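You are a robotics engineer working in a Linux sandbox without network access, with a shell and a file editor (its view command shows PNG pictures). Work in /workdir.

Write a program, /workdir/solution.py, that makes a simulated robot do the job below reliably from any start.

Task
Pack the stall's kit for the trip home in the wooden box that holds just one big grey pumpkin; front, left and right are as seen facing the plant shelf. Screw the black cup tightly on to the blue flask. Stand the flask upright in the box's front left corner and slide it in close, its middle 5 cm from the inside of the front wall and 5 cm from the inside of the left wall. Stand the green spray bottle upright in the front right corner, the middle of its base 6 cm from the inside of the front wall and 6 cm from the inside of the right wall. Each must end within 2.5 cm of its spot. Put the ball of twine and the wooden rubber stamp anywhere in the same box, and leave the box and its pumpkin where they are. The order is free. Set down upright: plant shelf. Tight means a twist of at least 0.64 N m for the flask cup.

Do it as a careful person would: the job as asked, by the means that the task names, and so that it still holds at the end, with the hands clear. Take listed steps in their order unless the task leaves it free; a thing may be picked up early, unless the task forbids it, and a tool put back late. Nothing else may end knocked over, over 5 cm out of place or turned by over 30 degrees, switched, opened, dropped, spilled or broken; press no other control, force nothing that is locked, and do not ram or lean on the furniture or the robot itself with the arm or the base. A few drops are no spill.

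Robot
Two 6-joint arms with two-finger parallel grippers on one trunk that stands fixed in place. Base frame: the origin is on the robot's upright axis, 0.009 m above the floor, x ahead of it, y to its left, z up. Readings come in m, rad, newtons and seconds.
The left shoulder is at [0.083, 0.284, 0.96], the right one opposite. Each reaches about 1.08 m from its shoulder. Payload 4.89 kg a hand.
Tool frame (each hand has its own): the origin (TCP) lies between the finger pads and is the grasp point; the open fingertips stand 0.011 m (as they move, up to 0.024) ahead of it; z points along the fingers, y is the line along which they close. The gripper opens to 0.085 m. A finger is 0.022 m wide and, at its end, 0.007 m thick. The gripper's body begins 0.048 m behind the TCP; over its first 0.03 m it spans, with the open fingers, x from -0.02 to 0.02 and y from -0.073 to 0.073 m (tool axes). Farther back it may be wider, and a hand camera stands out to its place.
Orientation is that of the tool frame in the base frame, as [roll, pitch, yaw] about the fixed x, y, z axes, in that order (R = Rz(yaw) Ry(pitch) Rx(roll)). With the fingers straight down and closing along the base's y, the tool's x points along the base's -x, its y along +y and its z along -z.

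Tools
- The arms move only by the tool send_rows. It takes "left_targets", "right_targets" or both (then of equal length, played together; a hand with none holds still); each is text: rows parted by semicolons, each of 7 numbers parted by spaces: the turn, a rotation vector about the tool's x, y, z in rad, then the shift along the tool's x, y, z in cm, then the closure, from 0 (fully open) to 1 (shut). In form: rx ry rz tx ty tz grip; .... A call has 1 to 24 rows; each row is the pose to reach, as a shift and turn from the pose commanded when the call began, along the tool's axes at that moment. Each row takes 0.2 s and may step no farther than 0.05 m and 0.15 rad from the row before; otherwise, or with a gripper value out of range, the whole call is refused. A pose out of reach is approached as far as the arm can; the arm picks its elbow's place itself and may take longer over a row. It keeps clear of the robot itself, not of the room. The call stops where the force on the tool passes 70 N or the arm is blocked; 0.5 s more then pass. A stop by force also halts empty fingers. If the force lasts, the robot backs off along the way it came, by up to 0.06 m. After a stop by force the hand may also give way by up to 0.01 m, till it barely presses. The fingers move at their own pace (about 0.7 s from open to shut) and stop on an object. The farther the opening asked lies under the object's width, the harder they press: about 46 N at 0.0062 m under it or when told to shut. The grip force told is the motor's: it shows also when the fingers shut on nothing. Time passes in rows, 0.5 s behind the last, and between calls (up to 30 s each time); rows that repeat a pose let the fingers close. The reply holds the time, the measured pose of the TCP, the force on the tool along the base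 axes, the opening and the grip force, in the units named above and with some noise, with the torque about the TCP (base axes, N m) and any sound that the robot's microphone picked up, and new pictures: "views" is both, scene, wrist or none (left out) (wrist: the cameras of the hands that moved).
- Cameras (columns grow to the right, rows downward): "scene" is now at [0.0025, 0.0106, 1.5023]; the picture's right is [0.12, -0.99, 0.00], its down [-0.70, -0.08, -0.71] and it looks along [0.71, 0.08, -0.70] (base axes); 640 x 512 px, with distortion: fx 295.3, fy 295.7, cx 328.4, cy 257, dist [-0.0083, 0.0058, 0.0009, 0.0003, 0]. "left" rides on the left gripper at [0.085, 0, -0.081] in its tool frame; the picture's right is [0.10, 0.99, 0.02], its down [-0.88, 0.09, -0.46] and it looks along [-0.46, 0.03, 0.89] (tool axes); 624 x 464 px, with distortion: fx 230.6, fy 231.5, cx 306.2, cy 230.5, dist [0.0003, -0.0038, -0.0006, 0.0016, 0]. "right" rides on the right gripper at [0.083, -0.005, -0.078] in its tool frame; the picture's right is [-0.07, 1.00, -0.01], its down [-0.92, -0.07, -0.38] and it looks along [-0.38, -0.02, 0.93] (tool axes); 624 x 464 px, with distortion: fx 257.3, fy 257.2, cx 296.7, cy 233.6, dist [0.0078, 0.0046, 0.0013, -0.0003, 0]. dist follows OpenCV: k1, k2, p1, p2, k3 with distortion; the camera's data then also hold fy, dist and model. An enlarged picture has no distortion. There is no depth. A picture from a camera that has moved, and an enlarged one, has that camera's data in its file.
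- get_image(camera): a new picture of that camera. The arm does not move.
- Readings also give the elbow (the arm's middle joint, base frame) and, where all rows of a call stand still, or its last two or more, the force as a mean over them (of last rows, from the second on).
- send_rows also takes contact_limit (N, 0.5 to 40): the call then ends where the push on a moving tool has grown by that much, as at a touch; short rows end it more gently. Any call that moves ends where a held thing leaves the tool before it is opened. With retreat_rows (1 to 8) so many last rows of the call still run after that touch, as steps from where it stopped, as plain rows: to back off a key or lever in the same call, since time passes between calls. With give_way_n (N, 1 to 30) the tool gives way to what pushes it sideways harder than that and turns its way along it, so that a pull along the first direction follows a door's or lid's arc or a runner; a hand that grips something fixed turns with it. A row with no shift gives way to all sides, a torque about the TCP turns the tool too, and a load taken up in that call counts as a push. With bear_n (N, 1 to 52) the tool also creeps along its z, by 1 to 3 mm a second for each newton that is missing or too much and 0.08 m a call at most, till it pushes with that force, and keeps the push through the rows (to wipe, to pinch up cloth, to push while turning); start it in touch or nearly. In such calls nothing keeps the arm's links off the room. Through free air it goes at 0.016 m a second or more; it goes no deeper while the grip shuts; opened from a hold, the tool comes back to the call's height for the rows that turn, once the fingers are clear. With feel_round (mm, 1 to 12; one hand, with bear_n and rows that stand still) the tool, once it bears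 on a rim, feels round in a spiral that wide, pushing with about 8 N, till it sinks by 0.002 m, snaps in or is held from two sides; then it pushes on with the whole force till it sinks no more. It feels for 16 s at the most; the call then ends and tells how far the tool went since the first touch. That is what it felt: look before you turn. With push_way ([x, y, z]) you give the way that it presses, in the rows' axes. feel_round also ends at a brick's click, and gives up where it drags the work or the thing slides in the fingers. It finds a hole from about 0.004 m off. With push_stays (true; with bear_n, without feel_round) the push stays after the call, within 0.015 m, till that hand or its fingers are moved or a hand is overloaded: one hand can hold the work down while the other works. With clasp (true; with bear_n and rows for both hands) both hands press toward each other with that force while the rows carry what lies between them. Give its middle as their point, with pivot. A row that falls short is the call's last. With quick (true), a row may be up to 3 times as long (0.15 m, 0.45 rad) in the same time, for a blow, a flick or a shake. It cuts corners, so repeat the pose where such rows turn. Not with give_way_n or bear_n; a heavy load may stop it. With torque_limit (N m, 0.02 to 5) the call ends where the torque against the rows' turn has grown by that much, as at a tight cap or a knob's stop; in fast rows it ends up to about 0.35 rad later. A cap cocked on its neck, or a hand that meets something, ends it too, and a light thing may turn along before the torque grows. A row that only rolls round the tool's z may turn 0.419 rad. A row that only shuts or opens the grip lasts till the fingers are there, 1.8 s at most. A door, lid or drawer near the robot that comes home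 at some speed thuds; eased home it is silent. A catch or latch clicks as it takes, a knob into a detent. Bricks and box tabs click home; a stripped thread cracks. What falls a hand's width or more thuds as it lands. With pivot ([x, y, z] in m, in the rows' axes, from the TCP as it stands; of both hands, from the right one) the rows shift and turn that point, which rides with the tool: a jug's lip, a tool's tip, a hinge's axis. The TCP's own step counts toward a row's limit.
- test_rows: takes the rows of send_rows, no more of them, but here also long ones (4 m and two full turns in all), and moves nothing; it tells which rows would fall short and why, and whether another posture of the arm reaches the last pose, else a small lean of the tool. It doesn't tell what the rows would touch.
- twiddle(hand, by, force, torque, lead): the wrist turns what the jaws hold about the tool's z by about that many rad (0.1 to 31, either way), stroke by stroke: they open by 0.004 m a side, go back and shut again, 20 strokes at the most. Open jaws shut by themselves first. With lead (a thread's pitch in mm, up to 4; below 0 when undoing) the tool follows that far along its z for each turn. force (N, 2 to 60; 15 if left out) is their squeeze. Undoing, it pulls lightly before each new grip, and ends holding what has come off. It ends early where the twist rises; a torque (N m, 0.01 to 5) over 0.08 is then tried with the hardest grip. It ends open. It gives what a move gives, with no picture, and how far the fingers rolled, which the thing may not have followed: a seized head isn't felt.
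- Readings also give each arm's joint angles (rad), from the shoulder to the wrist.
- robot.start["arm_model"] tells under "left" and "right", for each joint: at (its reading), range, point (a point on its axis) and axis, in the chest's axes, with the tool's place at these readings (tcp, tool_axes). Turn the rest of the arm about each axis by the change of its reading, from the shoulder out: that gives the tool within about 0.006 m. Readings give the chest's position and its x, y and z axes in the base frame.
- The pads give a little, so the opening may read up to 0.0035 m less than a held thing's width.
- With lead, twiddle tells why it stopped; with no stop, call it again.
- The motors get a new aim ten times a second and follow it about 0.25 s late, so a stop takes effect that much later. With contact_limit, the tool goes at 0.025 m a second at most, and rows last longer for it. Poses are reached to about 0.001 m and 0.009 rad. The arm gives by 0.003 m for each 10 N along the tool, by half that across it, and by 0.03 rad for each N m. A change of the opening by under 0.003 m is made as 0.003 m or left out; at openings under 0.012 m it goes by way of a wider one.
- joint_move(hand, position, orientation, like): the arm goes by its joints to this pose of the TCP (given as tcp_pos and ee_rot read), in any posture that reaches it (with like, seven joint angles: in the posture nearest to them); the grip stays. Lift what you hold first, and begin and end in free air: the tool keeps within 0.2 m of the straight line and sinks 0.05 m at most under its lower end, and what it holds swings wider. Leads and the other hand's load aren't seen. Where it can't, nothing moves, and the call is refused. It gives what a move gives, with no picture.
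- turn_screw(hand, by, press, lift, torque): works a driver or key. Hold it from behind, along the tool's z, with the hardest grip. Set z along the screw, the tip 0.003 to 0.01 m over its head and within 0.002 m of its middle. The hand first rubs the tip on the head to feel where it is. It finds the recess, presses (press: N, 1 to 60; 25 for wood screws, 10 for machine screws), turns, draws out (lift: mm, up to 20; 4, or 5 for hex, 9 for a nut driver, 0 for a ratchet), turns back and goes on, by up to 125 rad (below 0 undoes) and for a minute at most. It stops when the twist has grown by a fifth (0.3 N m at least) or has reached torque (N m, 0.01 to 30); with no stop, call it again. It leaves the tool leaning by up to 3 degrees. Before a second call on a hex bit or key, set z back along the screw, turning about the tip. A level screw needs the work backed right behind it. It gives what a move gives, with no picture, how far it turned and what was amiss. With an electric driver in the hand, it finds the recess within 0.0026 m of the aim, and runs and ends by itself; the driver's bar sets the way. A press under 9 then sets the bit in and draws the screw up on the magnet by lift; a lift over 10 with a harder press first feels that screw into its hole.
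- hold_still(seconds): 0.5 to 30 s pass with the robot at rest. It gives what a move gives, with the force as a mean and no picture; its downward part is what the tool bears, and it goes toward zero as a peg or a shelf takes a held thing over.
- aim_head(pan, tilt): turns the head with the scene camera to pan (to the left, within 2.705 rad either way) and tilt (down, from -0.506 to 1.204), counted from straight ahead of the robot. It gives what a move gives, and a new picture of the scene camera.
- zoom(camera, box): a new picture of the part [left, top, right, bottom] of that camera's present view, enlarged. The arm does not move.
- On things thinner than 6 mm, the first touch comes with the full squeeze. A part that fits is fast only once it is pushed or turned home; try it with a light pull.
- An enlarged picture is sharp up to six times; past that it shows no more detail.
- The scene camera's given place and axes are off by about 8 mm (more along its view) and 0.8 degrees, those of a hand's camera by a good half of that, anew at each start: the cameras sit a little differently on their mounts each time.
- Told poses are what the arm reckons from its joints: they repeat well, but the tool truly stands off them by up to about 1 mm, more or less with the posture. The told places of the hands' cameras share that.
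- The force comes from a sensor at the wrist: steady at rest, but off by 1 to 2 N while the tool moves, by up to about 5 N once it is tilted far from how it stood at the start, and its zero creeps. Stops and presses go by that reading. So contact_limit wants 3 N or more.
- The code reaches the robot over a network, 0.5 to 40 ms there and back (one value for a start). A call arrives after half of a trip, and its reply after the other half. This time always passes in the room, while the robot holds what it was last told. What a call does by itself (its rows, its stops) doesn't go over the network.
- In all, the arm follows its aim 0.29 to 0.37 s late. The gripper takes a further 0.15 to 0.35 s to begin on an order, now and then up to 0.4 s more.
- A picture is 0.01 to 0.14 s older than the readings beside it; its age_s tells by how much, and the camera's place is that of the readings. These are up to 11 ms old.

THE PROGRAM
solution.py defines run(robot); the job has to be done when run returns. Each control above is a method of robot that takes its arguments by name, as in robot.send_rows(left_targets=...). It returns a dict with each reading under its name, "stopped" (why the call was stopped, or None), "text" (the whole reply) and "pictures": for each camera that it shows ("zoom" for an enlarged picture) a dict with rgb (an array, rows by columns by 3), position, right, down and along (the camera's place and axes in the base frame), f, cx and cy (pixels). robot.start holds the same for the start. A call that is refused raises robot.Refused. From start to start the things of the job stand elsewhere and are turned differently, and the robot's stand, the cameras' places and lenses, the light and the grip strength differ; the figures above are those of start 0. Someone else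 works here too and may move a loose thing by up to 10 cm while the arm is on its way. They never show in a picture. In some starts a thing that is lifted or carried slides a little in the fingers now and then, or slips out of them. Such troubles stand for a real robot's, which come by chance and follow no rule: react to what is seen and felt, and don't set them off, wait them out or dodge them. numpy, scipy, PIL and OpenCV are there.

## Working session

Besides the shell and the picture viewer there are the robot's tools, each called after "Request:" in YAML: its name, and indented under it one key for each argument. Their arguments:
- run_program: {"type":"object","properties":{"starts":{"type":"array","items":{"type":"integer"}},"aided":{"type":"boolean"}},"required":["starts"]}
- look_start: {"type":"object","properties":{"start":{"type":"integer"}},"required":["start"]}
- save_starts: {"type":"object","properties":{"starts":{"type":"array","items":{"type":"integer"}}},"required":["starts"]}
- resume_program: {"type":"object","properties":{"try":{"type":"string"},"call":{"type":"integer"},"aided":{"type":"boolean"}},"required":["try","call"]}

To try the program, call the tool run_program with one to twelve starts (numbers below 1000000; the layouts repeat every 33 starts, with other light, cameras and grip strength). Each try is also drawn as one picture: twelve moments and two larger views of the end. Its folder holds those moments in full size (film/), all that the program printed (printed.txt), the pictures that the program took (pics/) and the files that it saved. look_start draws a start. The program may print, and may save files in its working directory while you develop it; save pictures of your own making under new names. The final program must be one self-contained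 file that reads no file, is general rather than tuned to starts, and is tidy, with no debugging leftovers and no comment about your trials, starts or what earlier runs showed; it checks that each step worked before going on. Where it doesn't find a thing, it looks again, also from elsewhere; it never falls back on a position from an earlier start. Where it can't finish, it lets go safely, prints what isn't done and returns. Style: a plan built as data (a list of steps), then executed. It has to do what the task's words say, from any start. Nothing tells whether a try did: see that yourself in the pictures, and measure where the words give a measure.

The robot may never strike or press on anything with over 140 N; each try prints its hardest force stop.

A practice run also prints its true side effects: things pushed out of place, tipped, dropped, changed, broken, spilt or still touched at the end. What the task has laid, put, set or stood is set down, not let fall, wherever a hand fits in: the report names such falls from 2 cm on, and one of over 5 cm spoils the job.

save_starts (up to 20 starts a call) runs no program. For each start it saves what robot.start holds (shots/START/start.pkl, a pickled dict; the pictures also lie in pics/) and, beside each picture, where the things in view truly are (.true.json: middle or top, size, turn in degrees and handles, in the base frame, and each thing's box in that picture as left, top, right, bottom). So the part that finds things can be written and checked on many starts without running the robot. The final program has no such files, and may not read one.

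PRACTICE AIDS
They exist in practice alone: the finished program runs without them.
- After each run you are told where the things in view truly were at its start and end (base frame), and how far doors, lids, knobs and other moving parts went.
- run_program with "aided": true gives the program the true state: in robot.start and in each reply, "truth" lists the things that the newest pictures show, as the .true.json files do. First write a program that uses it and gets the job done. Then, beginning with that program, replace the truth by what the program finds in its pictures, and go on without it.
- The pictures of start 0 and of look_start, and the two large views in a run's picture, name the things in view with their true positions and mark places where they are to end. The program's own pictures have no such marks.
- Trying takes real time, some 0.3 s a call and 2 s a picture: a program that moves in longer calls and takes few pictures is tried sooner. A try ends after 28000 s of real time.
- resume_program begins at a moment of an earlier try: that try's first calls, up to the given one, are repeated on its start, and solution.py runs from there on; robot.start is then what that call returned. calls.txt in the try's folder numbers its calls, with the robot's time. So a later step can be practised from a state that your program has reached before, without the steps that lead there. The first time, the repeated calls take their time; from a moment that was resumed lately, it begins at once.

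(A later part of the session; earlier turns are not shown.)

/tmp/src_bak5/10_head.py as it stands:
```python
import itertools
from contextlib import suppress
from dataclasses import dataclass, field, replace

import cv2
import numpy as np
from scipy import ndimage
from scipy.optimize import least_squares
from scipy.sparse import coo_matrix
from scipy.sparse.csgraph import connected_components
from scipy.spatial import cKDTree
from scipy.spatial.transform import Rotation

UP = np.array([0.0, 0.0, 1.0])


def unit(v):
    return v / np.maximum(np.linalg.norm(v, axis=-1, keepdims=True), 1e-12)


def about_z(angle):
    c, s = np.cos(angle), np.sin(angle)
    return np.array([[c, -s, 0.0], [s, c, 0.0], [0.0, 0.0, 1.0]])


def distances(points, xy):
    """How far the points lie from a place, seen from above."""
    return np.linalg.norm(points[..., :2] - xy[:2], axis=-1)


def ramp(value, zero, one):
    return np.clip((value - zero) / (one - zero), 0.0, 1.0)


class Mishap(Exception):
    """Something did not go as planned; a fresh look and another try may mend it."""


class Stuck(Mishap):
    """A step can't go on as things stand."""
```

```bash
cd /workdir; cat dev/src/10_head.py dev/src/15_things.py dev/src/70_plan.py
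```

```text
"""Packs the stall's kit into the wooden box that holds one big grey pumpkin.

The hand cameras map table and box by stereo, and the things are found by fitting their shapes to the pictures.
PLAN, near the end of the file, lists the steps. Each step looks, makes one move and looks again till it is done.
"""
import itertools
from contextlib import suppress
from dataclasses import dataclass, replace

import cv2
import numpy as np
from scipy import ndimage
from scipy.optimize import least_squares
from scipy.sparse import coo_matrix
from scipy.sparse.csgraph import connected_components
from scipy.spatial import cKDTree
from scipy.spatial.transform import Rotation

UP = np.array([0.0, 0.0, 1.0])


def unit(v):
    return v / np.maximum(np.linalg.norm(v, axis=-1, keepdims=True), 1e-12)


def about_z(angle):
    c, s = np.cos(angle), np.sin(angle)
    return np.array([[c, -s, 0.0], [s, c, 0.0], [0.0, 0.0, 1.0]])


def distances(points, xy):
    """How far the points lie from a place, seen from above."""
    return np.linalg.norm(points[..., :2] - xy[:2], axis=-1)


def ramp(value, zero, one):
    """Goes from 0 to 1 as the value goes from zero to one, and stays there beyond them."""
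    return np.clip((value - zero) / (one - zero), 0.0, 1.0)


class Mishap(Exception):
    """Something did not go as planned; a fresh look and another try may mend it."""


class Stuck(Mishap):
    """A step can't go on as things stand."""


# ---------------------------------------------------------------- the things

@dataclass(frozen=True)
class Part:
    """A convex stack of rings, with its colour if that is plain.

    A ring is its height, half length, half width and lengthwise offset.
    The rings are ellipses at a power of 2 and grow boxier above it.
    """
    colour: str
    rings: tuple
    power: float = 2.0

    def raised(self, height):
        return replace(self, rings=tuple((ring[0] + height, *ring[1:]) for ring in self.rings))

    def points(self, count=40, spacing=1.0):
        """Points round each ring, and round more rings put in between at that spacing."""
        known = np.array(self.rings).T
        heights = np.union1d(known[0], np.arange(known[0, 0], known[0, -1], spacing))[:, None]
        long, wide, offset = (np.interp(heights, known[0], size) for size in known[1:])
        angle = np.linspace(0, 2 * np.pi, count, endpoint=False)
        x, y = [np.cos(angle), np.sin(angle)] / np.linalg.norm([np.cos(angle), np.sin(angle)], self.power, 0)
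        return np.stack(np.broadcast_arrays(long * x + offset, wide * y, heights), -1).reshape(-1, 3)


def turned(colour, *profile):
    """A round part, from pairs of height and radius."""
    return Part(colour, tuple((height, radius, radius, 0) for height, radius in profile))


@dataclass(frozen=True)
class Grip:
    height: float
    width: float


@dataclass(frozen=True, eq=False)
class Kind:
    """A thing's parts, from its foot up, and where the fingers take it when it stands and when it lies."""
    name: str
    parts: tuple
    grip: Grip
    fallen_grip: Grip
    flat_sided: bool = False
    soft: bool = False

    @property
    def height(self):
        return self.parts[-1].rings[-1][0]

    @property
    def tall(self):
        return self.height > 0.15


CUP_SEAT = 0.199
CUP_SHELL = turned("black", (0.001, 0.037), (0.058, 0.033), (0.064, 0.0305), (0.066, 0.026))
FLASK_BODY = (turned(None, (0.0, 0.038), (0.014, 0.038)),
              turned("blue", (0.014, 0.0375), (0.19, 0.0375), (0.197, 0.032)))

CUP = Kind("cup", (CUP_SHELL,), Grip(0.034, 0.072), Grip(0.034, 0.072))
FLASK = Kind("flask", (*FLASK_BODY, turned("blue", (0.197, 0.0285), (0.251, 0.0285))),
             Grip(0.225, 0.057), Grip(0.15, 0.075))
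SHUT_FLASK = Kind("flask", (*FLASK_BODY, CUP_SHELL.raised(CUP_SEAT)), Grip(0.234, 0.072), Grip(0.15, 0.075))
SPRAY = Kind("spray bottle",
             (Part("green", ((0.002, 0.038, 0.023, 0), (0.01, 0.041, 0.026, 0), (0.075, 0.041, 0.026, 0),
                             (0.095, 0.035, 0.024, 0), (0.138, 0.015, 0.015, 0)), 2.6),
              turned("green", (0.138, 0.014), (0.162, 0.014)),
              turned(None, (0.162, 0.017), (0.19, 0.017)),
              Part(None, ((0.155, 0.006, 0.007, 0.042), (0.219, 0.012, 0.008, 0.045)), 8),
              Part("white", ((0.187, 0.008, 0.0118, -0.033), (0.202, 0.041, 0.0118, 0.004),
                             (0.223, 0.0365, 0.0118, 0.008)), 12)),
             Grip(0.21, 0.024), Grip(0.148, 0.028), flat_sided=True)
TWINE = Kind("ball of twine",
             (turned("tan", *((0.0342 * (1 - np.cos(a)), 0.036 * np.sin(a))
                              for a in np.linspace(0.05, np.pi - 0.05, 9))),),
             Grip(0.033, 0.072), Grip(0.033, 0.072), soft=True)
STAMP = Kind("rubber stamp",
             (Part("tan", ((0.0, 0.031, 0.016, 0), (0.017, 0.031, 0.016, 0)), 12),
              turned("tan", (0.018, 0.008), (0.062, 0.0155), (0.073, 0.011), (0.078, 0.003))),
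             Grip(0.057, 0.031), Grip(0.012, 0.06))


@dataclass(frozen=True, eq=False)
class Thing:
    """A thing as last seen: the middle of its foot, its axes (z from foot to top) and its scale."""
    kind: Kind
    foot: np.ndarray
    axes: np.ndarray
    scale: float = 1.0

    @property
    def upright(self):
        return self.axes[2, 2] > 0.95

    @property
    def leaning(self):
        return not self.upright and self.axes[2, 2] > 0.3

    @property
    def yaw(self):
        """The direction in which it is long, seen from above."""
        x, y, _ = self.axes[:, 0 if self.upright else 2]
        return np.arctan2(y, x)

    @property
    def sided(self):
        """Whether the fingers have to close across that direction."""
        return self.kind.flat_sided or not self.upright

    @property
    def bottom(self):
        return self.surface(0.02)[:, 2].min()

    @property
    def radius(self):
        return distances(self.surface(0.02), self.grip_point).max()

    @property
    def middle(self):
        return self.place(UP * self.kind.height / 2)

    @property
    def grip(self):
        by_top = self.upright or (self.leaning and not self.kind.flat_sided)
        return self.kind.grip if by_top else self.kind.fallen_grip

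    @property
    def grip_point(self):
        return self.place(UP * self.grip.height)

    @property
    def grip_width(self):
        return self.scale * self.grip.width

    def place(self, local):
        return self.foot + self.scale * local @ self.axes.T

    def surface(self, spacing, colour=None):
        """Points all over it, or over its parts of one colour."""
        parts = [part for part in self.kind.parts if colour in (None, part.colour)]
        return self.place(np.concatenate([part.points(round(0.24 / spacing), spacing) for part in parts]))

    def carried(self, before, after):
        """The thing once the hand that holds it has gone from one stance to another."""
        turn = hand_axes(after) @ hand_axes(before).T
        return replace(self, foot=after[:3] + turn @ (self.foot - before[:3]), axes=turn @ self.axes)

    def resting_at(self, height):
        return replace(self, foot=self.foot + (height - self.bottom) * UP)


# ---------------------------------------------------------------- planning

HEADINGS = np.radians(np.arange(-210, 211, 15))
LEANS = np.radians([0, -15, 15, -30, 30, -45, 45])
TIPPING_LEANS = np.radians(np.arange(-56, 57, 8))
BANKS = np.radians([0, -10, 10, -20, 20, -30, 30, -40, 40])
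STANDOFF = 0.085
TRAVEL_HEIGHT = 0.32
VOXEL = 2 * CELL


def opening_for(thing):
    return min(JAW, thing.grip_width + (0.036 if thing.upright else 0.022))


@dataclass(frozen=True)
class Transfer:
    """One hand takes a thing in one stance and sets it down in another, coming down by drop.

    A fallen thing is first tipped up on its foot by the angle tip, which eases the load on the grip.
    """
    arm: Arm
    thing: Thing
    pick: np.ndarray
    put: np.ndarray
    drop: float
    cost: float
    tip: float = 0.0

    def carried(self, stance):
        return self.thing.carried(self.pick, stance)


def gripping(thing, heading, lean, bank=0.0):
    """Stances with the fingers round the thing, drawn back so far that their tips clear the ground."""
    stance = stance_at(thing.grip_point, heading, lean, bank)
    slopes = np.abs(hand_axes(stance)[..., 2, :])
    depth = slopes @ [0.011, opening_for(thing) / 2 + 0.004, FINGERTIP * min(1.0, 1.45 - thing.grip_width / 0.1)]
    over = np.maximum(depth + 0.003 - (thing.grip_point[2] - thing.bottom), 0.0)
    return backed(stance, (over / slopes[..., 2])[..., None])


def tipping(thing, pick, angles):
    """Stances that tip a fallen thing up by these angles. Its foot stays if it leans, else it skims the ground."""
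    stances = pick + angles[:, None] * [0, 0, 0, 0, 1, 0]
    for stance, angle in zip(stances, angles):
        tipped = thing.carried(pick, stance)
        stance[:2] += (thing.foot - tipped.foot)[:2] * thing.leaning
        stance[2] += thing.bottom - tipped.bottom + 0.004 * (angle != 0)
    return stances


class Planner:
    """Chooses stances and ways by how far they keep the arm from the room and from its own limits."""

    def __init__(self, room, without=None):
        self.room = room
        heights = room.obstacles(without).reshape(MAP_SHAPE[0] // 2, 2, -1, 2).max((1, 3))
        self.origin = np.append(MAP_ORIGIN + CELL / 2, room.table - 0.05)
        levels = self.origin[2] + VOXEL * np.arange(80)
        squares = np.clip(levels - heights[..., None], 0, 0.12).astype(np.float32) ** 2
        bowl = -(VOXEL * np.arange(-12, 13)) ** 2
        for shape in ((-1, 1, 1), (1, -1, 1)):
            squares = ndimage.grey_erosion(squares, structure=bowl.reshape(shape))
        self.field = np.sqrt(squares)

    def mind(self, arm, stance):
        """Counts that arm, in that stance, as part of the room."""
        for centre, radius in zip(*arm.body(stance, arm.opening)[:2]):
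            middle = (centre - self.origin) / VOXEL
            corners = np.clip([middle - 22, middle + 23], 0, np.array(self.field.shape) - 1).astype(int)
            window = tuple(map(slice, *corners))
            gaps = VOXEL * np.sqrt(sum((index - at) ** 2 for index, at in zip(np.ogrid[window], middle))) - radius
            self.field[window] = np.minimum(self.field[window], gaps)
        return self

    def clearance(self, points):
        index = np.moveaxis((points - self.origin) / VOXEL, -1, 0)
        return ndimage.map_coordinates(self.field, index, order=1, mode="nearest")

    def strain(self, arm, stance, opening, load=None, margin=0.035):
        """A cost for each stance: nothing when it is roomy, over NO_GO when it can't be taken."""
        centres, radii, slack = arm.body(stance, opening)
        gaps = self.clearance(centres) - radii
        cost = np.sum(ramp(gaps, margin, 0) ** 2, -1) + 2 * ramp(slack, 0.03, 0) ** 2
        least = np.minimum(gaps.min(-1) - 0.005, slack)
        if load is not None:
            gap = self.clearance(stance[..., None, :3] + load @ np.swapaxes(hand_axes(stance), -1, -2)).min(-1)
            cost += 6 * ramp(gap, margin, 0) ** 2
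            least = np.minimum(least, gap - 0.008)
        return cost + NO_GO * (least < 0) * (1 - 20 * least)

    def reaching(self, arm, stance, opening, rise):
        """The cost of coming into each stance along the fingers and of rising straight up from it."""
        return (self.strain(arm, stance, opening) + self.strain(arm, backed(stance, STANDOFF), opening + 0.02)
                + self.strain(arm, shifted(stance, rise * UP), opening, margin=0.01) + 2 * stance[..., 4] ** 2)

    def standing_costs(self, arm, thing, spots, rise, leans):
        """Stances that hold the thing on the spots, and their costs, by lean, heading and spot."""
        heights = gripping(thing, 0.0, leans)[:, 2, None, None, None] - thing.bottom
        stances = stance_at(spots + heights * UP, HEADINGS[:, None], leans[:, None, None])
        return stances, self.reaching(arm, stances, opening_for(thing), rise)

    def leans(self, thing):
        return LEANS[:5] if thing.sided else LEANS

    def transfer(self, arm, thing, spots, drop, extra=0.0, leans=None):
        """The best way for this arm to stand the thing on one of the spots; extra is by heading and spot."""
        leans = self.leans(thing) if leans is None else leans
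        headings = thing.yaw + np.pi * np.arange(-2, 3) if thing.sided else HEADINGS
        picks = gripping(thing, headings, leans[:, None])
        puts, put_costs = self.standing_costs(arm, thing, spots, drop, leans)
        costs = (self.reaching(arm, picks, opening_for(thing), 0.06)[:, :, None, None]
                 + 0.25 * np.abs(headings[:, None] - HEADINGS)[:, :, None]
                 + 0.1 * np.abs(headings - arm.swing(thing.foot))[:, None, None]
                 + (put_costs + extra)[:, None])
        lean, first, second, spot = np.unravel_index(costs.argmin(), costs.shape)
        return Transfer(arm, thing, picks[lean, first], puts[lean, second, spot], drop, costs.min())

    def onward_costs(self, arm, thing, spots, goals, drop, extra):
        """By heading and spot: what it costs the arm to take the thing on from there to a goal."""
        leans = self.leans(thing)
        last = (self.standing_costs(arm, thing, goals, drop, leans)[1] + extra).min((1, 2))
        costs = (self.standing_costs(arm, thing, spots, 0.06, leans)[1] + last[:, None, None]).min(0)
        alike = (np.abs(np.sin(HEADINGS[:, None] - HEADINGS)) < 0.01) | (not thing.sided)
        return np.where(alike[:, :, None], costs, np.inf).min(1)

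    def righting(self, arm, thing, spots, extra):
        """The best way for this arm to take up a fallen thing and stand it on one of the spots."""
        opening, skin = opening_for(thing), cKDTree(thing.surface(0.008))
        palm = hand_balls(opening)[hand_balls(opening)[:, 2] < -0.05]
        banks = BANKS if abs(thing.axes[2, 2]) < 0.2 else BANKS[:1]
        best = Transfer(arm, thing, None, None, LIFT, np.inf)
        for half_turns, lean in itertools.product(range(-2, 3), TIPPING_LEANS):
            picks = gripping(thing, thing.yaw + np.pi * half_turns, lean, banks)
            gaps = skin.query(picks[:, None, :3] + palm[:, :3] @ np.swapaxes(hand_axes(picks), 1, 2))[0] - palm[:, 3]
            shallow = np.linalg.norm(picks[:, :3] - thing.grip_point, axis=1)
            costs = (self.reaching(arm, picks, opening, LIFT) + 3 * banks ** 2 + 300 * shallow
                     + NO_GO * ((gaps.min(1) < 0.002) | (shallow > 0.017)))
            if costs.min() >= NO_GO:
                continue
            pick, tilt = picks[costs.argmin()], np.arccos(thing.axes[2, 2]) * (-1) ** half_turns
            angles = tilt * np.linspace(0, 1, 11)
            path = tipping(thing, pick, angles)
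            tip = angles[np.cumprod(self.strain(arm, path[1:None if thing.leaning else 7], opening) < NO_GO).sum()]
            puts = stance_at(spots + (path[-1, 2] - thing.bottom) * UP, HEADINGS[:, None], lean + tilt)
            costs = (costs.min() + 10 * abs(np.sin(tilt - tip)) + self.reaching(arm, puts, opening, LIFT)
                     + 0.5 * np.abs(HEADINGS[:, None] - pick[3]) + extra)
            if costs.min() < best.cost:
                best = Transfer(arm, thing, pick, puts.reshape(-1, 6)[costs.argmin()], LIFT, costs.min(), tip)
        return best

    def side_holds(self, arm, spots):
        """For a flask on each spot: the best stance that holds it from the side, and its cost."""
        bearing = np.arctan2(*(spots - arm.base).T[1::-1])
        options = np.array(list(itertools.product((0.15, 0.17), np.radians(np.arange(-50, 31, 10)),
                                                  np.radians((80, 72)))))
        height, turn, lean = options.T[:, :, None]
        stances = stance_at(spots + height[..., None] * UP, bearing + turn, lean)
        stances = backed(stances, 0.016 * np.cos(lean)[..., None])
        costs = sum(self.strain(arm, backed(stances, back), JAW) for back in (0, 0.06, 0.12))
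        costs += 0.5 * np.abs(turn + 0.15) + 3 * np.cos(lean) + 10 * (height - 0.15)
        return stances[costs.argmin(0), np.arange(len(spots))], costs.min(0)

    def twisting(self, arm, spots):
        """For a flask on each spot: the cost of rolling this hand about over its cup."""
        headings = arm.swing(spots) + np.linspace(-2.6, 2.6, 12)[:, None]
        stances = stance_at(spots + UP * SHUT_FLASK.grip.height, headings, 0.0)
        return self.reaching(arm, stances, JAW, 0.1).max(0)

    def viewpoint(self, arm, place, height, tried):
        """A stance that high over the table, unlike those tried, that shows the place; and its cost."""
        heading, lean, aim = (grid.ravel() for grid in
                              np.meshgrid(HEADINGS, (-0.2, 0.0, 0.2, 0.4, 0.6), (0.05, 0.2, 0.35)))
        x, _, z = np.moveaxis(hand_axes(stance_at(place, heading, lean)), -1, 0)
        ray = np.cos(aim)[:, None] * z - np.sin(aim)[:, None] * x
        near = place - 0.085 * x + 0.08 * z
        distance = (near[:, 2] - self.room.table - height) / ray[:, 2]
        stances = stance_at(near - distance[:, None] * ray, heading, lean)
        costs = sum(self.strain(arm, shifted(stances, side * 0.035 * x), JAW + 0.04) for side in (-1, 1))
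        costs += 6 * (lean + aim - 0.38) ** 2 + 0.15 * np.abs(heading - arm.stance[3]) + lean ** 2
        sight = place - np.linspace(0.07, 0.3, 12)[:, None, None] * ray
        costs += 2 * ramp(self.clearance(sight).min(0), 0.04, 0.0)
        for stance in tried:
            costs += 4 * ramp(np.linalg.norm((stances - stance) * [3, 3, 3, 1, 1, 1], axis=1), 1.5, 0.0)
        return stances[costs.argmin()], costs.min()

    def route(self, arm, start, goal, opening, load=None):
        """Stances that lead from start to goal: high up with an empty hand; with a load, low over table and box."""
        brink = ramp(ndimage.distance_transform_edt(np.isfinite(self.room.ground(CELL_PLACES))) * CELL, 0.1, 0.02)
        shares = np.linspace(0, 1, 16, endpoint=False)[:, None] + 1 / 32

        def costs(vias):
            ends = [np.broadcast_to(end, (len(vias), 1, 6)) for end in (start, goal)]
            corners = np.concatenate([ends[0], vias, ends[1]], 1)
            legs = np.diff(corners, axis=1)
            path = corners[:, :-1, None] + shares * legs[:, :, None]
            flat = np.linalg.norm(legs * [1, 1, 0, 0.12, 0.25, 0.25], axis=-1)
            height = path[..., 2] - self.room.table
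            if load is None:
                level = 4 * ramp(height, TRAVEL_HEIGHT, 0.24)
            else:
                level = 2 * np.maximum(height, 0) + 5 * brink[cells(path)]
            strain = self.strain(arm, path, opening, load, margin=0.045)
            total = (1 + 4 * strain.mean(-1)) * (np.hypot(flat, legs[..., 2]) + 0.01) + level.mean(-1) * flat
            return total.sum(1), strain.max((1, 2))

        def arch(first, second, pull):
            vias = np.array([start, (start + goal) / 2, goal])
            vias[:, 2] = np.maximum(vias[:, 2], self.room.table + np.array([first, max(first, second), second]))
            vias[:, :2] += pull * unit(arm.base[:2] - vias[:, :2])
            return vias

        heights = (0.0, 0.16, 0.24, 0.33, 0.39, 0.46)
        trials = np.array([arch(*shape) for shape in itertools.product(heights, heights, (-0.1, 0.0, 0.05, 0.1))])
        chance = np.random.default_rng(0)
        for spread in (0.1, 0.1, 0.07, 0.05, 0.04, 0.03, 0.02, 0.015, 0.01, 0.0):
            total, worst = costs(trials)
            best, worst = trials[total.argmin()], worst[total.argmin()]
            jumps = chance.normal(0, spread, (90, 3, 6)) * [1, 1, 0.7, 3, 1.5 * (load is None), 0]
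            trials = np.concatenate([[best], best + jumps * (chance.random((90, 3, 1)) < 0.6)])
        at_ends = self.strain(arm, np.array([start, goal]), opening, load, margin=0.045).max()
        if worst >= max(NO_GO, 1.1 * at_ends):
            raise Mishap(f"no clear way for the {arm.side} arm")
        return [*best, goal]
```

```bash
cd /workdir; cat dev/src/90_steps.py
```

```text
# ---------------------------------------------------------------- the steps
# A step's advance() looks, then either tells that the step is done or makes the next move toward it.

def cheapest(transfers):
    return min(transfers, key=lambda transfer: transfer.cost)


def relay(packer, arm, planner, thing, goals, goal_costs=0.0, spot_costs=lambda spots: 0.0):
    """How this arm best brings the thing to a spot on the table from which the right one can box it."""
    spots = packer.room.table_spots(thing.radius)
    if not packer.room.box.holds(thing):
        spots = np.vstack([spots, [*thing.grip_point[:2], packer.room.table]])
    costs = packer.room.crowding(thing, spots) + 2 * distances(spots, thing.foot) + spot_costs(spots)
    near = np.argsort(distances(spots, packer.right.base) + (costs >= NO_GO))[:90]
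    onward = planner.onward_costs(packer.right, thing, spots[near], goals, BOX_DROP, goal_costs)
    return planner.transfer(arm, thing, spots[near], LIFT, costs[near] + onward)


def setting_aside(packer, arm, thing, spot_costs):
    """How this arm best brings the thing to a free spot on the table, standing it up if it has to stand."""
    room, other = packer.room, packer.other(arm)
    planner = Planner(room, without=thing.kind.name).mind(other, other.rest)
    if thing.upright or thing.kind is STAMP:
        return relay(packer, arm, planner, thing, room.box.spot(0.15, 0.0)[None], spot_costs=spot_costs)
    upright = replace(thing, axes=np.eye(3))
    spots = room.table_spots(upright.radius)
    costs = room.crowding(upright, spots) + 2 * distances(spots, thing.middle) + spot_costs(spots)
    near = np.argsort(distances(spots, thing.middle) + (costs >= NO_GO))[:200:2]
    return planner.righting(arm, thing, spots[near], costs[near])


def set_aside(packer, thing, spot_costs=lambda spots: 0.0):
    """Sets the thing aside with the arm that does so best. Tells whether there was a way."""
    transfer = cheapest(setting_aside(packer, arm, thing, spot_costs) for arm in packer.arms)
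    if transfer.cost < NO_GO:
        packer.carry(transfer)
    return transfer.cost < NO_GO


def make_room(packer, thing, place):
    """Moves another thing away from where this one is to be taken or set down; tall things first."""
    def leeway(other):
        return distances(other.surface(0.02), place).min() - 0.07 - 0.3 * np.ptp(other.surface(0.02)[:, 2])

    def too_near(spots):
        return NO_GO * (distances(spots, place) < 0.19)

    for other in sorted(packer.room.others(thing), key=leeway):
        if leeway(other) < 0 and packer.can_lift(other) and set_aside(packer, packer.locate(other.kind), too_near):
            return
    raise Stuck(f"there is no room for the hand with the {thing.kind.name}")


def stand_up(packer, thing):
    if not set_aside(packer, thing):
        make_room(packer, thing, thing.grip_point)


def into_box(packer, thing, goals, goal_costs=0.0, slide_to=None):
    """Makes the next move that brings the thing to one of the goals in the box."""
    planner, boxed = Planner(packer.room, without=thing.kind.name), packer.room.box.holds(thing)
    direct = cheapest(planner.transfer(arm, thing, goals, LIFT if boxed else BOX_DROP, goal_costs)
                      for arm in packer.arms)
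    staged = relay(packer, packer.left, planner, thing, goals, goal_costs)
    trace("costs", direct.cost, staged.cost)
    worth_staging = staged.cost + 2 < direct.cost and distances(staged.put, thing.grip_point) > 0.08 and not boxed
    if direct.cost < NO_GO and not worth_staging:
        packer.carry(direct, slide_to)
    elif staged.cost < NO_GO:
        packer.carry(staged)
    else:
        make_room(packer, thing, thing.grip_point)


@dataclass(frozen=True)
class Survey:
    what: str
    after: tuple = ()
    lasting = True

    def advance(self, packer):
        packer.survey()
        return True


@dataclass(frozen=True)
class ScrewOn:
    what: str
    after: tuple
    torque: float
    lasting = True

    def advance(self, packer):
        room, flask = packer.room, packer.locate(FLASK)
        if not flask.upright:
            return stand_up(packer, flask)
        planner = Planner(room, without=FLASK.name)

        def bench_costs(spots):
            return planner.side_holds(packer.right, spots)[1] + planner.twisting(packer.left, spots)

        here = bench_costs(flask.foot[None])[0]
        trace("bench", here)
        if here > 8 and packer.can_lift(flask):
            transfer = relay(packer, packer.left, planner, flask, room.box.spot(0.07, 0.085)[None],
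                             spot_costs=bench_costs)
            if transfer.cost < min(here, NO_GO):
                return packer.carry(transfer)
        if here >= NO_GO:
            return make_room(packer, flask, flask.foot)
        if flask.kind is not SHUT_FLASK:
            return self.put_cup_on(packer, flask)
        packer.tighten(flask, planner.side_holds(packer.right, flask.foot[None])[0][0], self.torque)
        return True

    def put_cup_on(self, packer, flask):
        room, cup = packer.room, packer.locate(CUP)
        if not cup.upright:
            return stand_up(packer, cup)
        over = flask.place(UP * CUP_SEAT) + STANDOFF * UP
        transfer = Planner(room, without=CUP.name).transfer(packer.left, cup, over[None], 0.0, leans=LEANS[:5])
        if transfer.cost >= NO_GO:
            return make_room(packer, cup, cup.foot)
        seat = packer.fetch(replace(transfer, put=shifted(transfer.put, -STANDOFF * UP), drop=STANDOFF))
        seat = shifted(seat, packer.recheck(packer.left, flask))
        packer.set_down(packer.slip_over(packer.left, seat))
        del room.things[CUP.name]
        room.note(replace(flask, kind=SHUT_FLASK))


@dataclass(frozen=True)
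class StandInCorner:
    what: str
    after: tuple
    kind: Kind
    side: int
    gap: float
    slide: float = 0.0
    lasting = False

    def spot(self, box, gap):
        return box.spot(gap, self.side * (box.width / 2 - gap))

    def advance(self, packer):
        box, thing = packer.room.box, packer.locate(self.kind)
        if not thing.upright:
            return stand_up(packer, thing)
        if distances(thing.foot, self.spot(box, self.gap)) < 0.015 and packer.was_set_down(thing):
            return True
        landing = self.spot(box, self.gap + self.slide)
        if any(distances(other.surface(0.01), landing).min() < 0.047 for other in packer.room.others(thing)):
            return make_room(packer, thing, landing)
        into_box(packer, thing, landing[None], slide_to=self.spot(box, self.gap) if self.slide else None)


@dataclass(frozen=True)
class PutInBox:
    what: str
    after: tuple
    kind: Kind
    lasting = False

    def advance(self, packer):
        box, thing = packer.room.box, packer.locate(self.kind)
        if box.holds(thing) and packer.was_set_down(thing):
            return True
        goals = np.array([box.spot(back, left) for back in np.arange(0.15, 0.34, 0.02)
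                          for left in np.arange(-0.09, 0.091, 0.03)])
        into_box(packer, thing, goals, packer.room.crowding(thing, goals) + 4 * distances(goals, box.spot(0.25, 0.09)))


@dataclass(frozen=True)
class ClearHands:
    what: str
    after: tuple
    lasting = False

    def advance(self, packer):
        for arm in packer.arms:
            packer.send_to_rest(arm)
        return True


LEFT, RIGHT = 1, -1
SURVEY = Survey("look over the table and the box")
SCREW = ScrewOn("screw the cup tightly on to the flask", (SURVEY,), torque=0.95)
PLAN = [
    SURVEY,
    SCREW,
    StandInCorner("stand the flask in the front left corner", (SCREW,), SHUT_FLASK, LEFT, gap=0.05, slide=0.02),
    PutInBox("put the ball of twine in the box", (SURVEY,), TWINE),
    PutInBox("put the rubber stamp in the box", (SURVEY,), STAMP),
    StandInCorner("stand the spray bottle in the front right corner", (SURVEY,), SPRAY, RIGHT, gap=0.06),
    ClearHands("draw the hands clear", (SURVEY,)),
]


def carry_out(step, packer):
    """Looks and acts in turn till the step is seen to be done. Gives the reason if it can't be."""
    reason = "it took too many tries"
    for _ in range(9):
        try:
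            if step.advance(packer):
                return None
        except Stuck as stuck:
            trace("mishap", "STUCK", str(stuck))
            return str(stuck)
        except (Mishap, ValueError, cv2.error) as mishap:  # the last two: a look too poor to be worked out
            reason = str(mishap)
            print(f"Setback while trying to {step.what}: {reason}.")
            trace("mishap", reason)
            packer.recover()
    return reason


def run(robot):
    """Goes through the plan till a whole round, which checks the work, finds nothing more to move."""
    packer = Packer(robot)
    undone = dict.fromkeys(PLAN, "an earlier step is not done")
    for _ in range(4):
        moves = packer.moves
        for step in PLAN:
            if not any(undone[earlier] for earlier in step.after) and (undone[step] or not step.lasting):
                trace("step", step.what)
                undone[step] = carry_out(step, packer)
        if packer.moves == moves:
            break
    for step, reason in undone.items():
        if reason:
            print(f"Not done: {step.what} ({reason}).")
```

View /workdir/runs/022_start206/film.png

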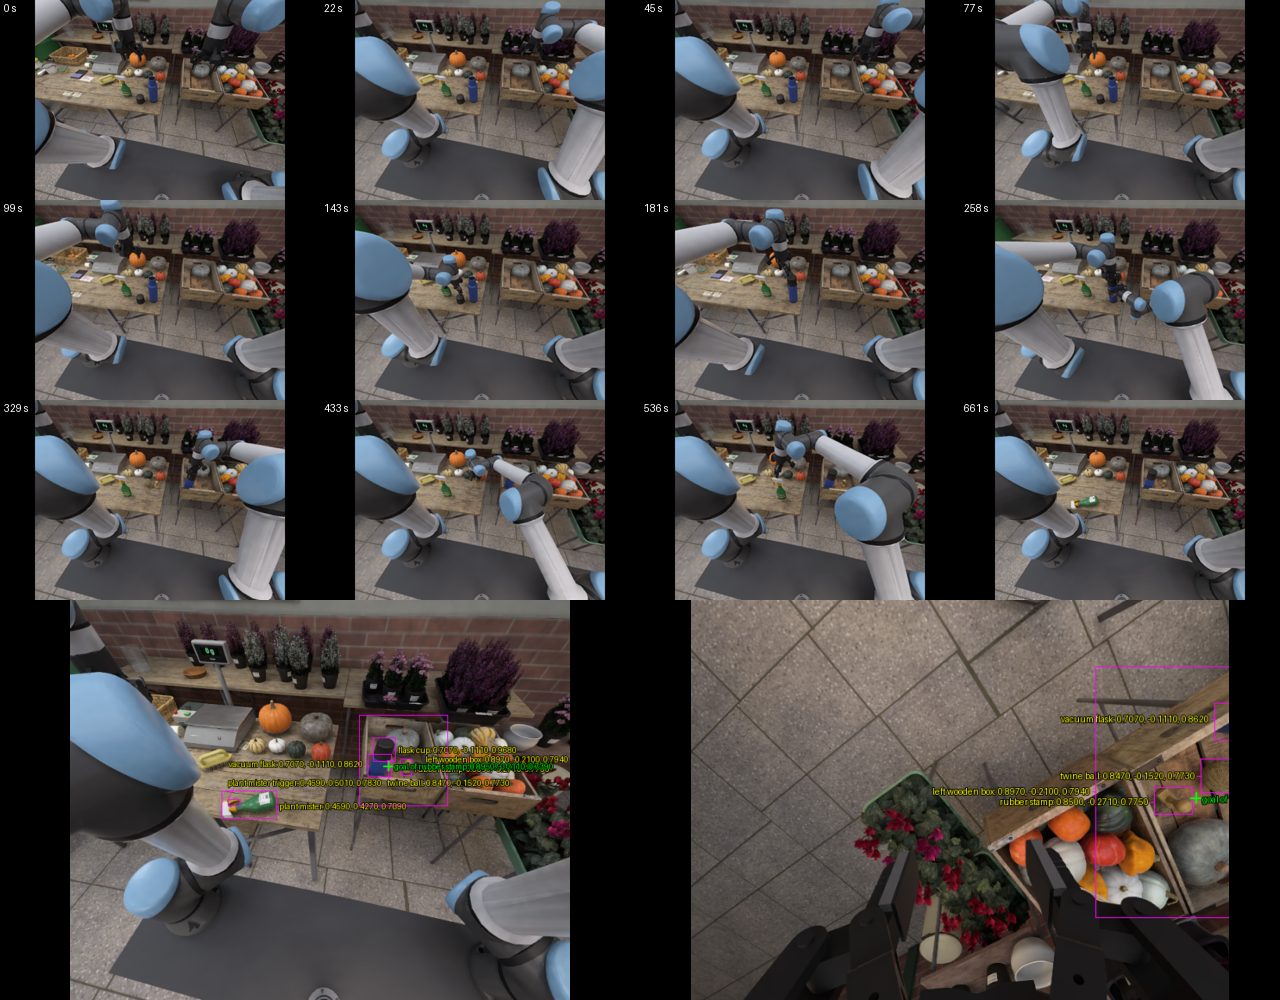

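```bash
cd /workdir; cat dev/src/80_skills.py
```

```text
# ---------------------------------------------------------------- skills

# Where each hand holds its camera (place, heading, lean) to see all that lies within reach on its side.
SWEEPS = {"left": ((0.64, 0.15, 1.12, 0.0, 0.0), (0.68, 0.22, 1.12, 1.4, 0.0), (0.62, 0.35, 1.12, 0.0, -0.35),
                   (0.68, 0.48, 1.12, -1.4, 0.0), (0.64, 0.55, 1.12, 0.0, 0.0), (0.6, 0.35, 1.14, 0.0, 0.3)),
          "right": ((0.55, 0.03, 1.12, 1.2, -0.2), (0.77, -0.2, 1.08, 1.4, 0.0), (0.8, -0.2, 1.1, 0.0, 0.3),
                    (0.77, -0.3, 1.08, -1.4, 0.0), (0.72, -0.25, 1.12, 0.0, 0.0))}
SWEEP_SHIFTS = ((0.0, 0.0, 0.0), (-0.04, -0.1, 0.03), (-0.08, 0.06, 0.03))
WIDE_SPAN, CLOSE_SPAN = 0.045, 0.026
LOOK_HEIGHT = TRAVEL_HEIGHT + 0.01
LIFT = 0.05
BOX_DROP = BOX_DEPTH + 0.04


class Packer:
    """The robot's skills: looking, carrying and screwing."""

    def __init__(self, robot):
        readings = dict(robot.start)
        self.arms = self.left, self.right = [Arm(robot, side, readings) for side in ("left", "right")]
        self.room = None
        self.carrying = None
        self.ways_out = {}
        self.cup_tight = False
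        self.unsettled = set()
        self.moves = 0

    def can_lift(self, thing):
        return self.cup_tight or thing.kind is not SHUT_FLASK

    def was_set_down(self, thing):
        """Whether the thing, if it was ever lifted, was last let go at rest on the ground."""
        return thing.kind.name not in self.unsettled

    def other(self, arm):
        return self.right if arm is self.left else self.left

    def travel(self, arm, stance):
        planner = Planner(self.room).mind(self.other(arm), self.other(arm).stance)
        arm.follow(*planner.route(arm, arm.stance, stance, arm.opening))

    def resting(self, arm):
        return np.linalg.norm(arm.stance - arm.rest) < 0.05

    def send_to_rest(self, arm):
        if not self.resting(arm):
            self.travel(arm, arm.rest)

    # looking

    def sweep(self, arm, shift):
        """Looks over the work on this arm's side from high up, and learns the camera's errors from it."""
        self.other(arm).follow(self.other(arm).rest)
        triangles = []
        for *place, heading, lean in SWEEPS[arm.side]:
            station = stance_at(np.add(place, shift), heading, lean)
            arm.follow(station)
            triangles.append(arm.triangle(station, WIDE_SPAN))
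        mount = solve_mount([views[0] for views in triangles])
        if mount is not None:
            arm.mount = mount
        for view in itertools.chain(*triangles):
            view.remount(arm.mount)
        look = Look.joined([Look.from_triangle(views) for views in triangles])
        paving = look.colours[np.abs(look.points[:, 2]) < 0.1]
        if len(paving) > 1000:
            arm.white = np.median(paving, axis=0) / np.median(paving, axis=0).mean()
        trace("sweep", arm.side, arm.mount, arm.white)
        return look

    def sweep_for(self, arm, what, finder):
        """Sweeps, if need be from other stations too, till the finder makes something of the points."""
        for shift in SWEEP_SHIFTS:
            look = self.sweep(arm, shift)
            if found := finder(look.points):
                return found, look
        raise Stuck(f"the {what} was not seen")

    def survey(self):
        box, box_look = self.sweep_for(self.right, "box", find_box)
        levels, table_look = self.sweep_for(self.left, "table", flat_levels)
        room = self.room = Room(levels[0], box)
        room.absorb(table_look.points)
        room.absorb(box_look.points[~room.on_table[cells(box_look.points)]])
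        finder = Finder(room, table_look, self.left.white)
        for kind in (FLASK, SPRAY, CUP, TWINE, STAMP):
            if thing := finder.find(kind.name):
                room.note(thing)
        room.mark_wares()
        trace("room", self.room)

    def look_at(self, place, height, name, tried):
        """Looks for a thing round the place with whichever hand does so best, and renews the map there."""
        planner = Planner(self.room, without=name)
        options = {arm: planner.viewpoint(arm, place, height, tried) for arm in self.arms}
        arm = min(options, key=lambda arm: options[arm][1] + (not self.resting(self.other(arm))))
        stance, cost = options[arm]
        trace("look", name, arm.side, stance, cost)
        if cost >= NO_GO:
            return None
        tried.append(stance)
        self.send_to_rest(self.other(arm))
        self.travel(arm, stance)
        look = Look.from_triangle(arm.triangle(stance, WIDE_SPAN))
        if thing := Finder(self.room, look, arm.white).find(name):
            self.room.note(thing)
        self.room.absorb(look.points[distances(look.points, place) < 0.25])
        trace("found", thing)
        return thing

    def locate(self, kind):
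        """Finds the thing anew: where it was, also from closer by, and else all over table and box."""
        looks = [(place, LOOK_HEIGHT) for place in self.room.search_places()]
        if last := self.room.things.get(kind.name):
            low = min(LOOK_HEIGHT, kind.height + 0.13)
            looks.sort(key=lambda look: distances(look[0], last.middle))
            if self.room.box.holds(last):
                looks = [look for look in looks if self.room.box.inset(look[0]) > 0]
            looks[:0] = [(last.middle, height) for height in (LOOK_HEIGHT, low, LOOK_HEIGHT, low)]
        tried = []
        for place, height in looks:
            with suppress(Mishap):
                thing = self.look_at(place, height, kind.name, tried)
                if thing and distances(thing.middle, place) > 0.12:
                    thing = self.look_at(thing.middle, LOOK_HEIGHT, kind.name, [])
                if thing:
                    return thing
        raise Stuck(f"the {kind.name} was not found")

    def recheck(self, arm, thing):
        """How far the thing under the load stands off its known place, by the hand's last picture."""
        view, load = arm.picture(), self.carrying.carried(arm.stance)
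        view.hide(replace(load, scale=1.08 * load.scale).surface(0.01))
        seen, share = fit_outline(thing, [view], arm.white)
        trace("under", seen, share)
        if share < 0.42 or distances(seen.foot, thing.foot) > 0.006:
            raise Mishap(f"the {thing.kind.name} is not where it was")
        return seen.foot - thing.foot

    # carrying

    def blocked(self, arm, stances, points, thing):
        """Whether any of the points, but for the thing's own, are in the hand's way."""
        points = points[~self.room.footprint(thing, 0.01)[cells(points)] & (points[:, 2] > thing.bottom + 0.015)]
        centres, radii, _ = arm.body(stances, arm.opening)
        counts = cKDTree(points).query_ball_point(centres, radii - 0.002, return_length=True)
        trace("blocked", counts.max())
        return counts.max() > 120

    def reach_for(self, arm, thing, stance, standoff=STANDOFF):
        """Looks at the thing from close by and puts the open fingers round it. Gives both as they now are."""
        name = thing.kind.name
        arm.grip(opening_for(thing))
        self.travel(arm, backed(stance, standoff))
        look = Look.from_triangle(arm.triangle(backed(stance, standoff), CLOSE_SPAN))
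        seen = Finder(self.room, look, arm.white).find(name)
        trace("close", seen)
        if seen is None:
            raise Mishap(f"the {name} is not where it was")
        if seen.upright and thing.upright:
            seen = replace(seen, kind=thing.kind)
        self.room.note(seen)
        turn = (seen.yaw - thing.yaw + np.pi / 2) % np.pi - np.pi / 2 if thing.sided else 0.0
        if (distances(seen.grip_point, thing.grip_point) > 0.015 or abs(turn) > 0.3
                or seen.axes[:, 2] @ thing.axes[:, 2] < 0.9):
            raise Mishap(f"the {name} has moved")
        stance = stance + [*(seen.grip_point - thing.grip_point), turn, 0.0, 0.0]
        if self.blocked(arm, backed(stance, np.linspace(0, standoff, 8)[:, None]), look.points, seen):
            self.room.absorb(look.points[distances(look.points, seen.foot) < 0.15])
            raise Mishap(f"something is in the way to the {name}")
        self.ways_out[arm] = backed(stance, standoff)
        arm.follow(self.ways_out[arm], settle=1)
        if arm.follow(stance, step=0.005, contact_limit=6):
            raise Mishap(f"the {arm.side} hand met something on its way to the {name}")
        return seen, stance

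    def check_hold(self, arm, thing):
        trace("hold", arm.side, arm.opening, arm.read("grip_force"), arm.read("force"))
        if not arm.holds(thing):
            raise Mishap(f"the {thing.kind.name} is not in the {arm.side} hand")

    def haul(self, transfer, start, goal):
        """The way between two stances with the transfer's thing in the hand."""
        arm, thing, pick = transfer.arm, transfer.thing, transfer.pick
        planner = Planner(self.room, without=thing.kind.name).mind(self.other(arm), self.other(arm).stance)
        return planner.route(arm, start, goal, thing.grip_width, (thing.surface(0.025) - pick[:3]) @ hand_axes(pick))

    def fetch(self, transfer):
        """Takes the thing and brings it over its goal. Gives the stance in which it should come to rest."""
        arm = transfer.arm
        trace("transfer", transfer)
        self.send_to_rest(self.other(arm))
        thing, pick = self.reach_for(arm, transfer.thing, transfer.pick)
        transfer = replace(transfer, thing=thing, pick=pick)
        lift = [*tipping(thing, pick, np.linspace(0, transfer.tip, 5))] if transfer.tip else [pick]
        lift.append(shifted(lift[-1], LIFT * UP))
        way = self.haul(transfer, lift[-1], shifted(transfer.put, transfer.drop * UP))
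        arm.squeeze(thing)
        gripped, in_hand = arm.picture(), transfer.carried(arm.stance)
        self.check_hold(arm, thing)
        self.carrying = transfer
        self.unsettled.add(thing.kind.name)
        self.moves += 1

        def slide_on(stances, step):
            view = arm.view(*stances, step=step)
            self.check_hold(arm, thing)
            trace("slide", slide_between(gripped, in_hand, view, transfer.carried(arm.stance)))
            return slide_between(gripped, in_hand, view, transfer.carried(arm.stance)) if thing.upright else 0.0

        if slide_on(lift, 0.012) > 0.011:
            raise Mishap(f"the {thing.kind.name} slid in the fingers")
        return shifted(transfer.put, slide_on(way, 0.03) * UP)

    def set_down(self, stance, slide_to=None):
        """Lowers the load till it rests, about at this stance; slides it on to a spot if given, and lets go."""
        arm, thing = self.carrying.arm, self.carrying.thing
        touched = (arm.follow(shifted(stance, 0.025 * UP), step=0.008, contact_limit=6)
                   or arm.follow(shifted(stance, -0.04 * UP), step=0.002, contact_limit=4))
        trace("down", touched, arm.stance - stance, arm.read("force"))
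        if not touched or arm.stance[2] > stance[2] + (0.018 if thing.upright else 0.06):
            raise Mishap(f"the {thing.kind.name} did not come to rest where it should")
        if slide_to is not None:
            offset = (slide_to - self.carrying.carried(arm.stance).foot) * [1, 1, 0]
            arm.follow(shifted(arm.stance, offset), step=0.003, contact_limit=6)
        self.unsettled.discard(thing.kind.name)
        self.let_go()

    def carry(self, transfer, slide_to=None):
        self.set_down(self.fetch(transfer), slide_to)

    def put_back(self):
        """Lowers the load where it was taken from or, failing that, where it is."""
        transfer = self.carrying
        arm = transfer.arm
        if distances(arm.stance, transfer.pick) > 0.005 or transfer.tip:
            with suppress(Mishap):
                if distances(arm.stance, transfer.put) < 0.04:
                    arm.follow(shifted(transfer.put, transfer.drop * UP), step=0.012)
                arm.follow(*self.haul(transfer, arm.stance, shifted(transfer.pick, 1.5 * LIFT * UP)), step=0.03)
        arm.follow(shifted(arm.stance, (transfer.pick[2] - 0.04 - arm.stance[2]) * UP), step=0.003, contact_limit=4)

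    def let_go(self):
        """Releases the load, and notes where it is to be looked for."""
        transfer, self.carrying = self.carrying, None
        arm, thing = transfer.arm, transfer.carried(transfer.arm.stance)
        self.room.note(thing.resting_at(self.room.levels[cells(thing.foot)]))
        self.ways_out[arm] = backed(arm.stance, STANDOFF)
        self.withdraw(arm, opening_for(thing))

    def withdraw(self, arm, opening=JAW):
        """Opens the fingers and draws them back from what they were round."""
        if arm in self.ways_out:
            arm.grip(opening)
            arm.follow(self.ways_out.pop(arm), step=0.015)

    def recover(self):
        """After a mishap: puts back what is still in a hand, and draws both hands clear."""
        if self.carrying is not None:
            with suppress(Mishap):
                if self.carrying.arm.holds(self.carrying.thing):
                    self.put_back()
            with suppress(Mishap):
                self.let_go()
        for arm in self.arms:
            with suppress(Mishap):
                self.withdraw(arm)

    # screwing

    def slip_over(self, arm, seat):
        """Lowers the cup over the flask's rim, a little more to each side while it catches. Gives the seat found."""
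        offsets = [radius * about_z(2 * np.pi * k / count)[:, 0]
                   for radius, count in ((0.0, 1), (0.0016, 6), (0.003, 9)) for k in range(count)]
        for offset in offsets:
            stance = shifted(seat, offset)
            clear = shifted(arm.stance, 0.005 * UP)
            arm.follow(clear, shifted(stance, (clear[2] - seat[2]) * UP))
            if not arm.follow(shifted(stance, 0.03 * UP), step=0.005, contact_limit=6):
                return stance
        raise Mishap("the cup would not go over the flask's rim")

    def twist(self, arm, torque):
        """Rolls the shut hand on slowly till the twist is as asked, or the pads slip just short of that."""
        rows = [(0, 0, 0.016 * row, 0, 0, 0) for row in range(1, ROWS_PER_CALL + 1)]
        for _ in range(5):
            if arm.send(rows, torque_limit=max(torque - arm.read("ft_torque")[2], 0.1)):
                trace("twist", arm.readings["text"])
                return
        if arm.read("ft_torque")[2] < 0.75 * torque:
            raise Mishap("the cup did not come tight")

    def tighten(self, flask, hold, torque):
        """The right hand holds the flask while the left screws its cup down to that torque."""
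        left, right = self.arms
        flask, _ = self.reach_for(right, flask, hold, standoff=0.12)
        right.grip(0.0)
        self.check_hold(right, flask)
        self.reach_for(left, flask, stance_at(flask.grip_point, left.swing(flask.foot), 0.0))
        trace("mark", "twiddle")
        reply = left.call("twiddle", hand=left.side, by=20, force=15, torque=0.08, lead=3)
        trace("twiddle", reply["text"], right.read("ft_torque"))
        if reply["fingers rolled"] < 1.5:
            left.call("twiddle", hand=left.side, by=-4, force=30, torque=2, lead=-3)
            raise Mishap("the cup did not run down its thread")
        left.grip(0.0)
        self.check_hold(left, flask)
        self.twist(left, torque)
        self.cup_tight = True
        self.ways_out[left] = backed(left.stance, STANDOFF)
        self.withdraw(left)
        self.withdraw(right)
```

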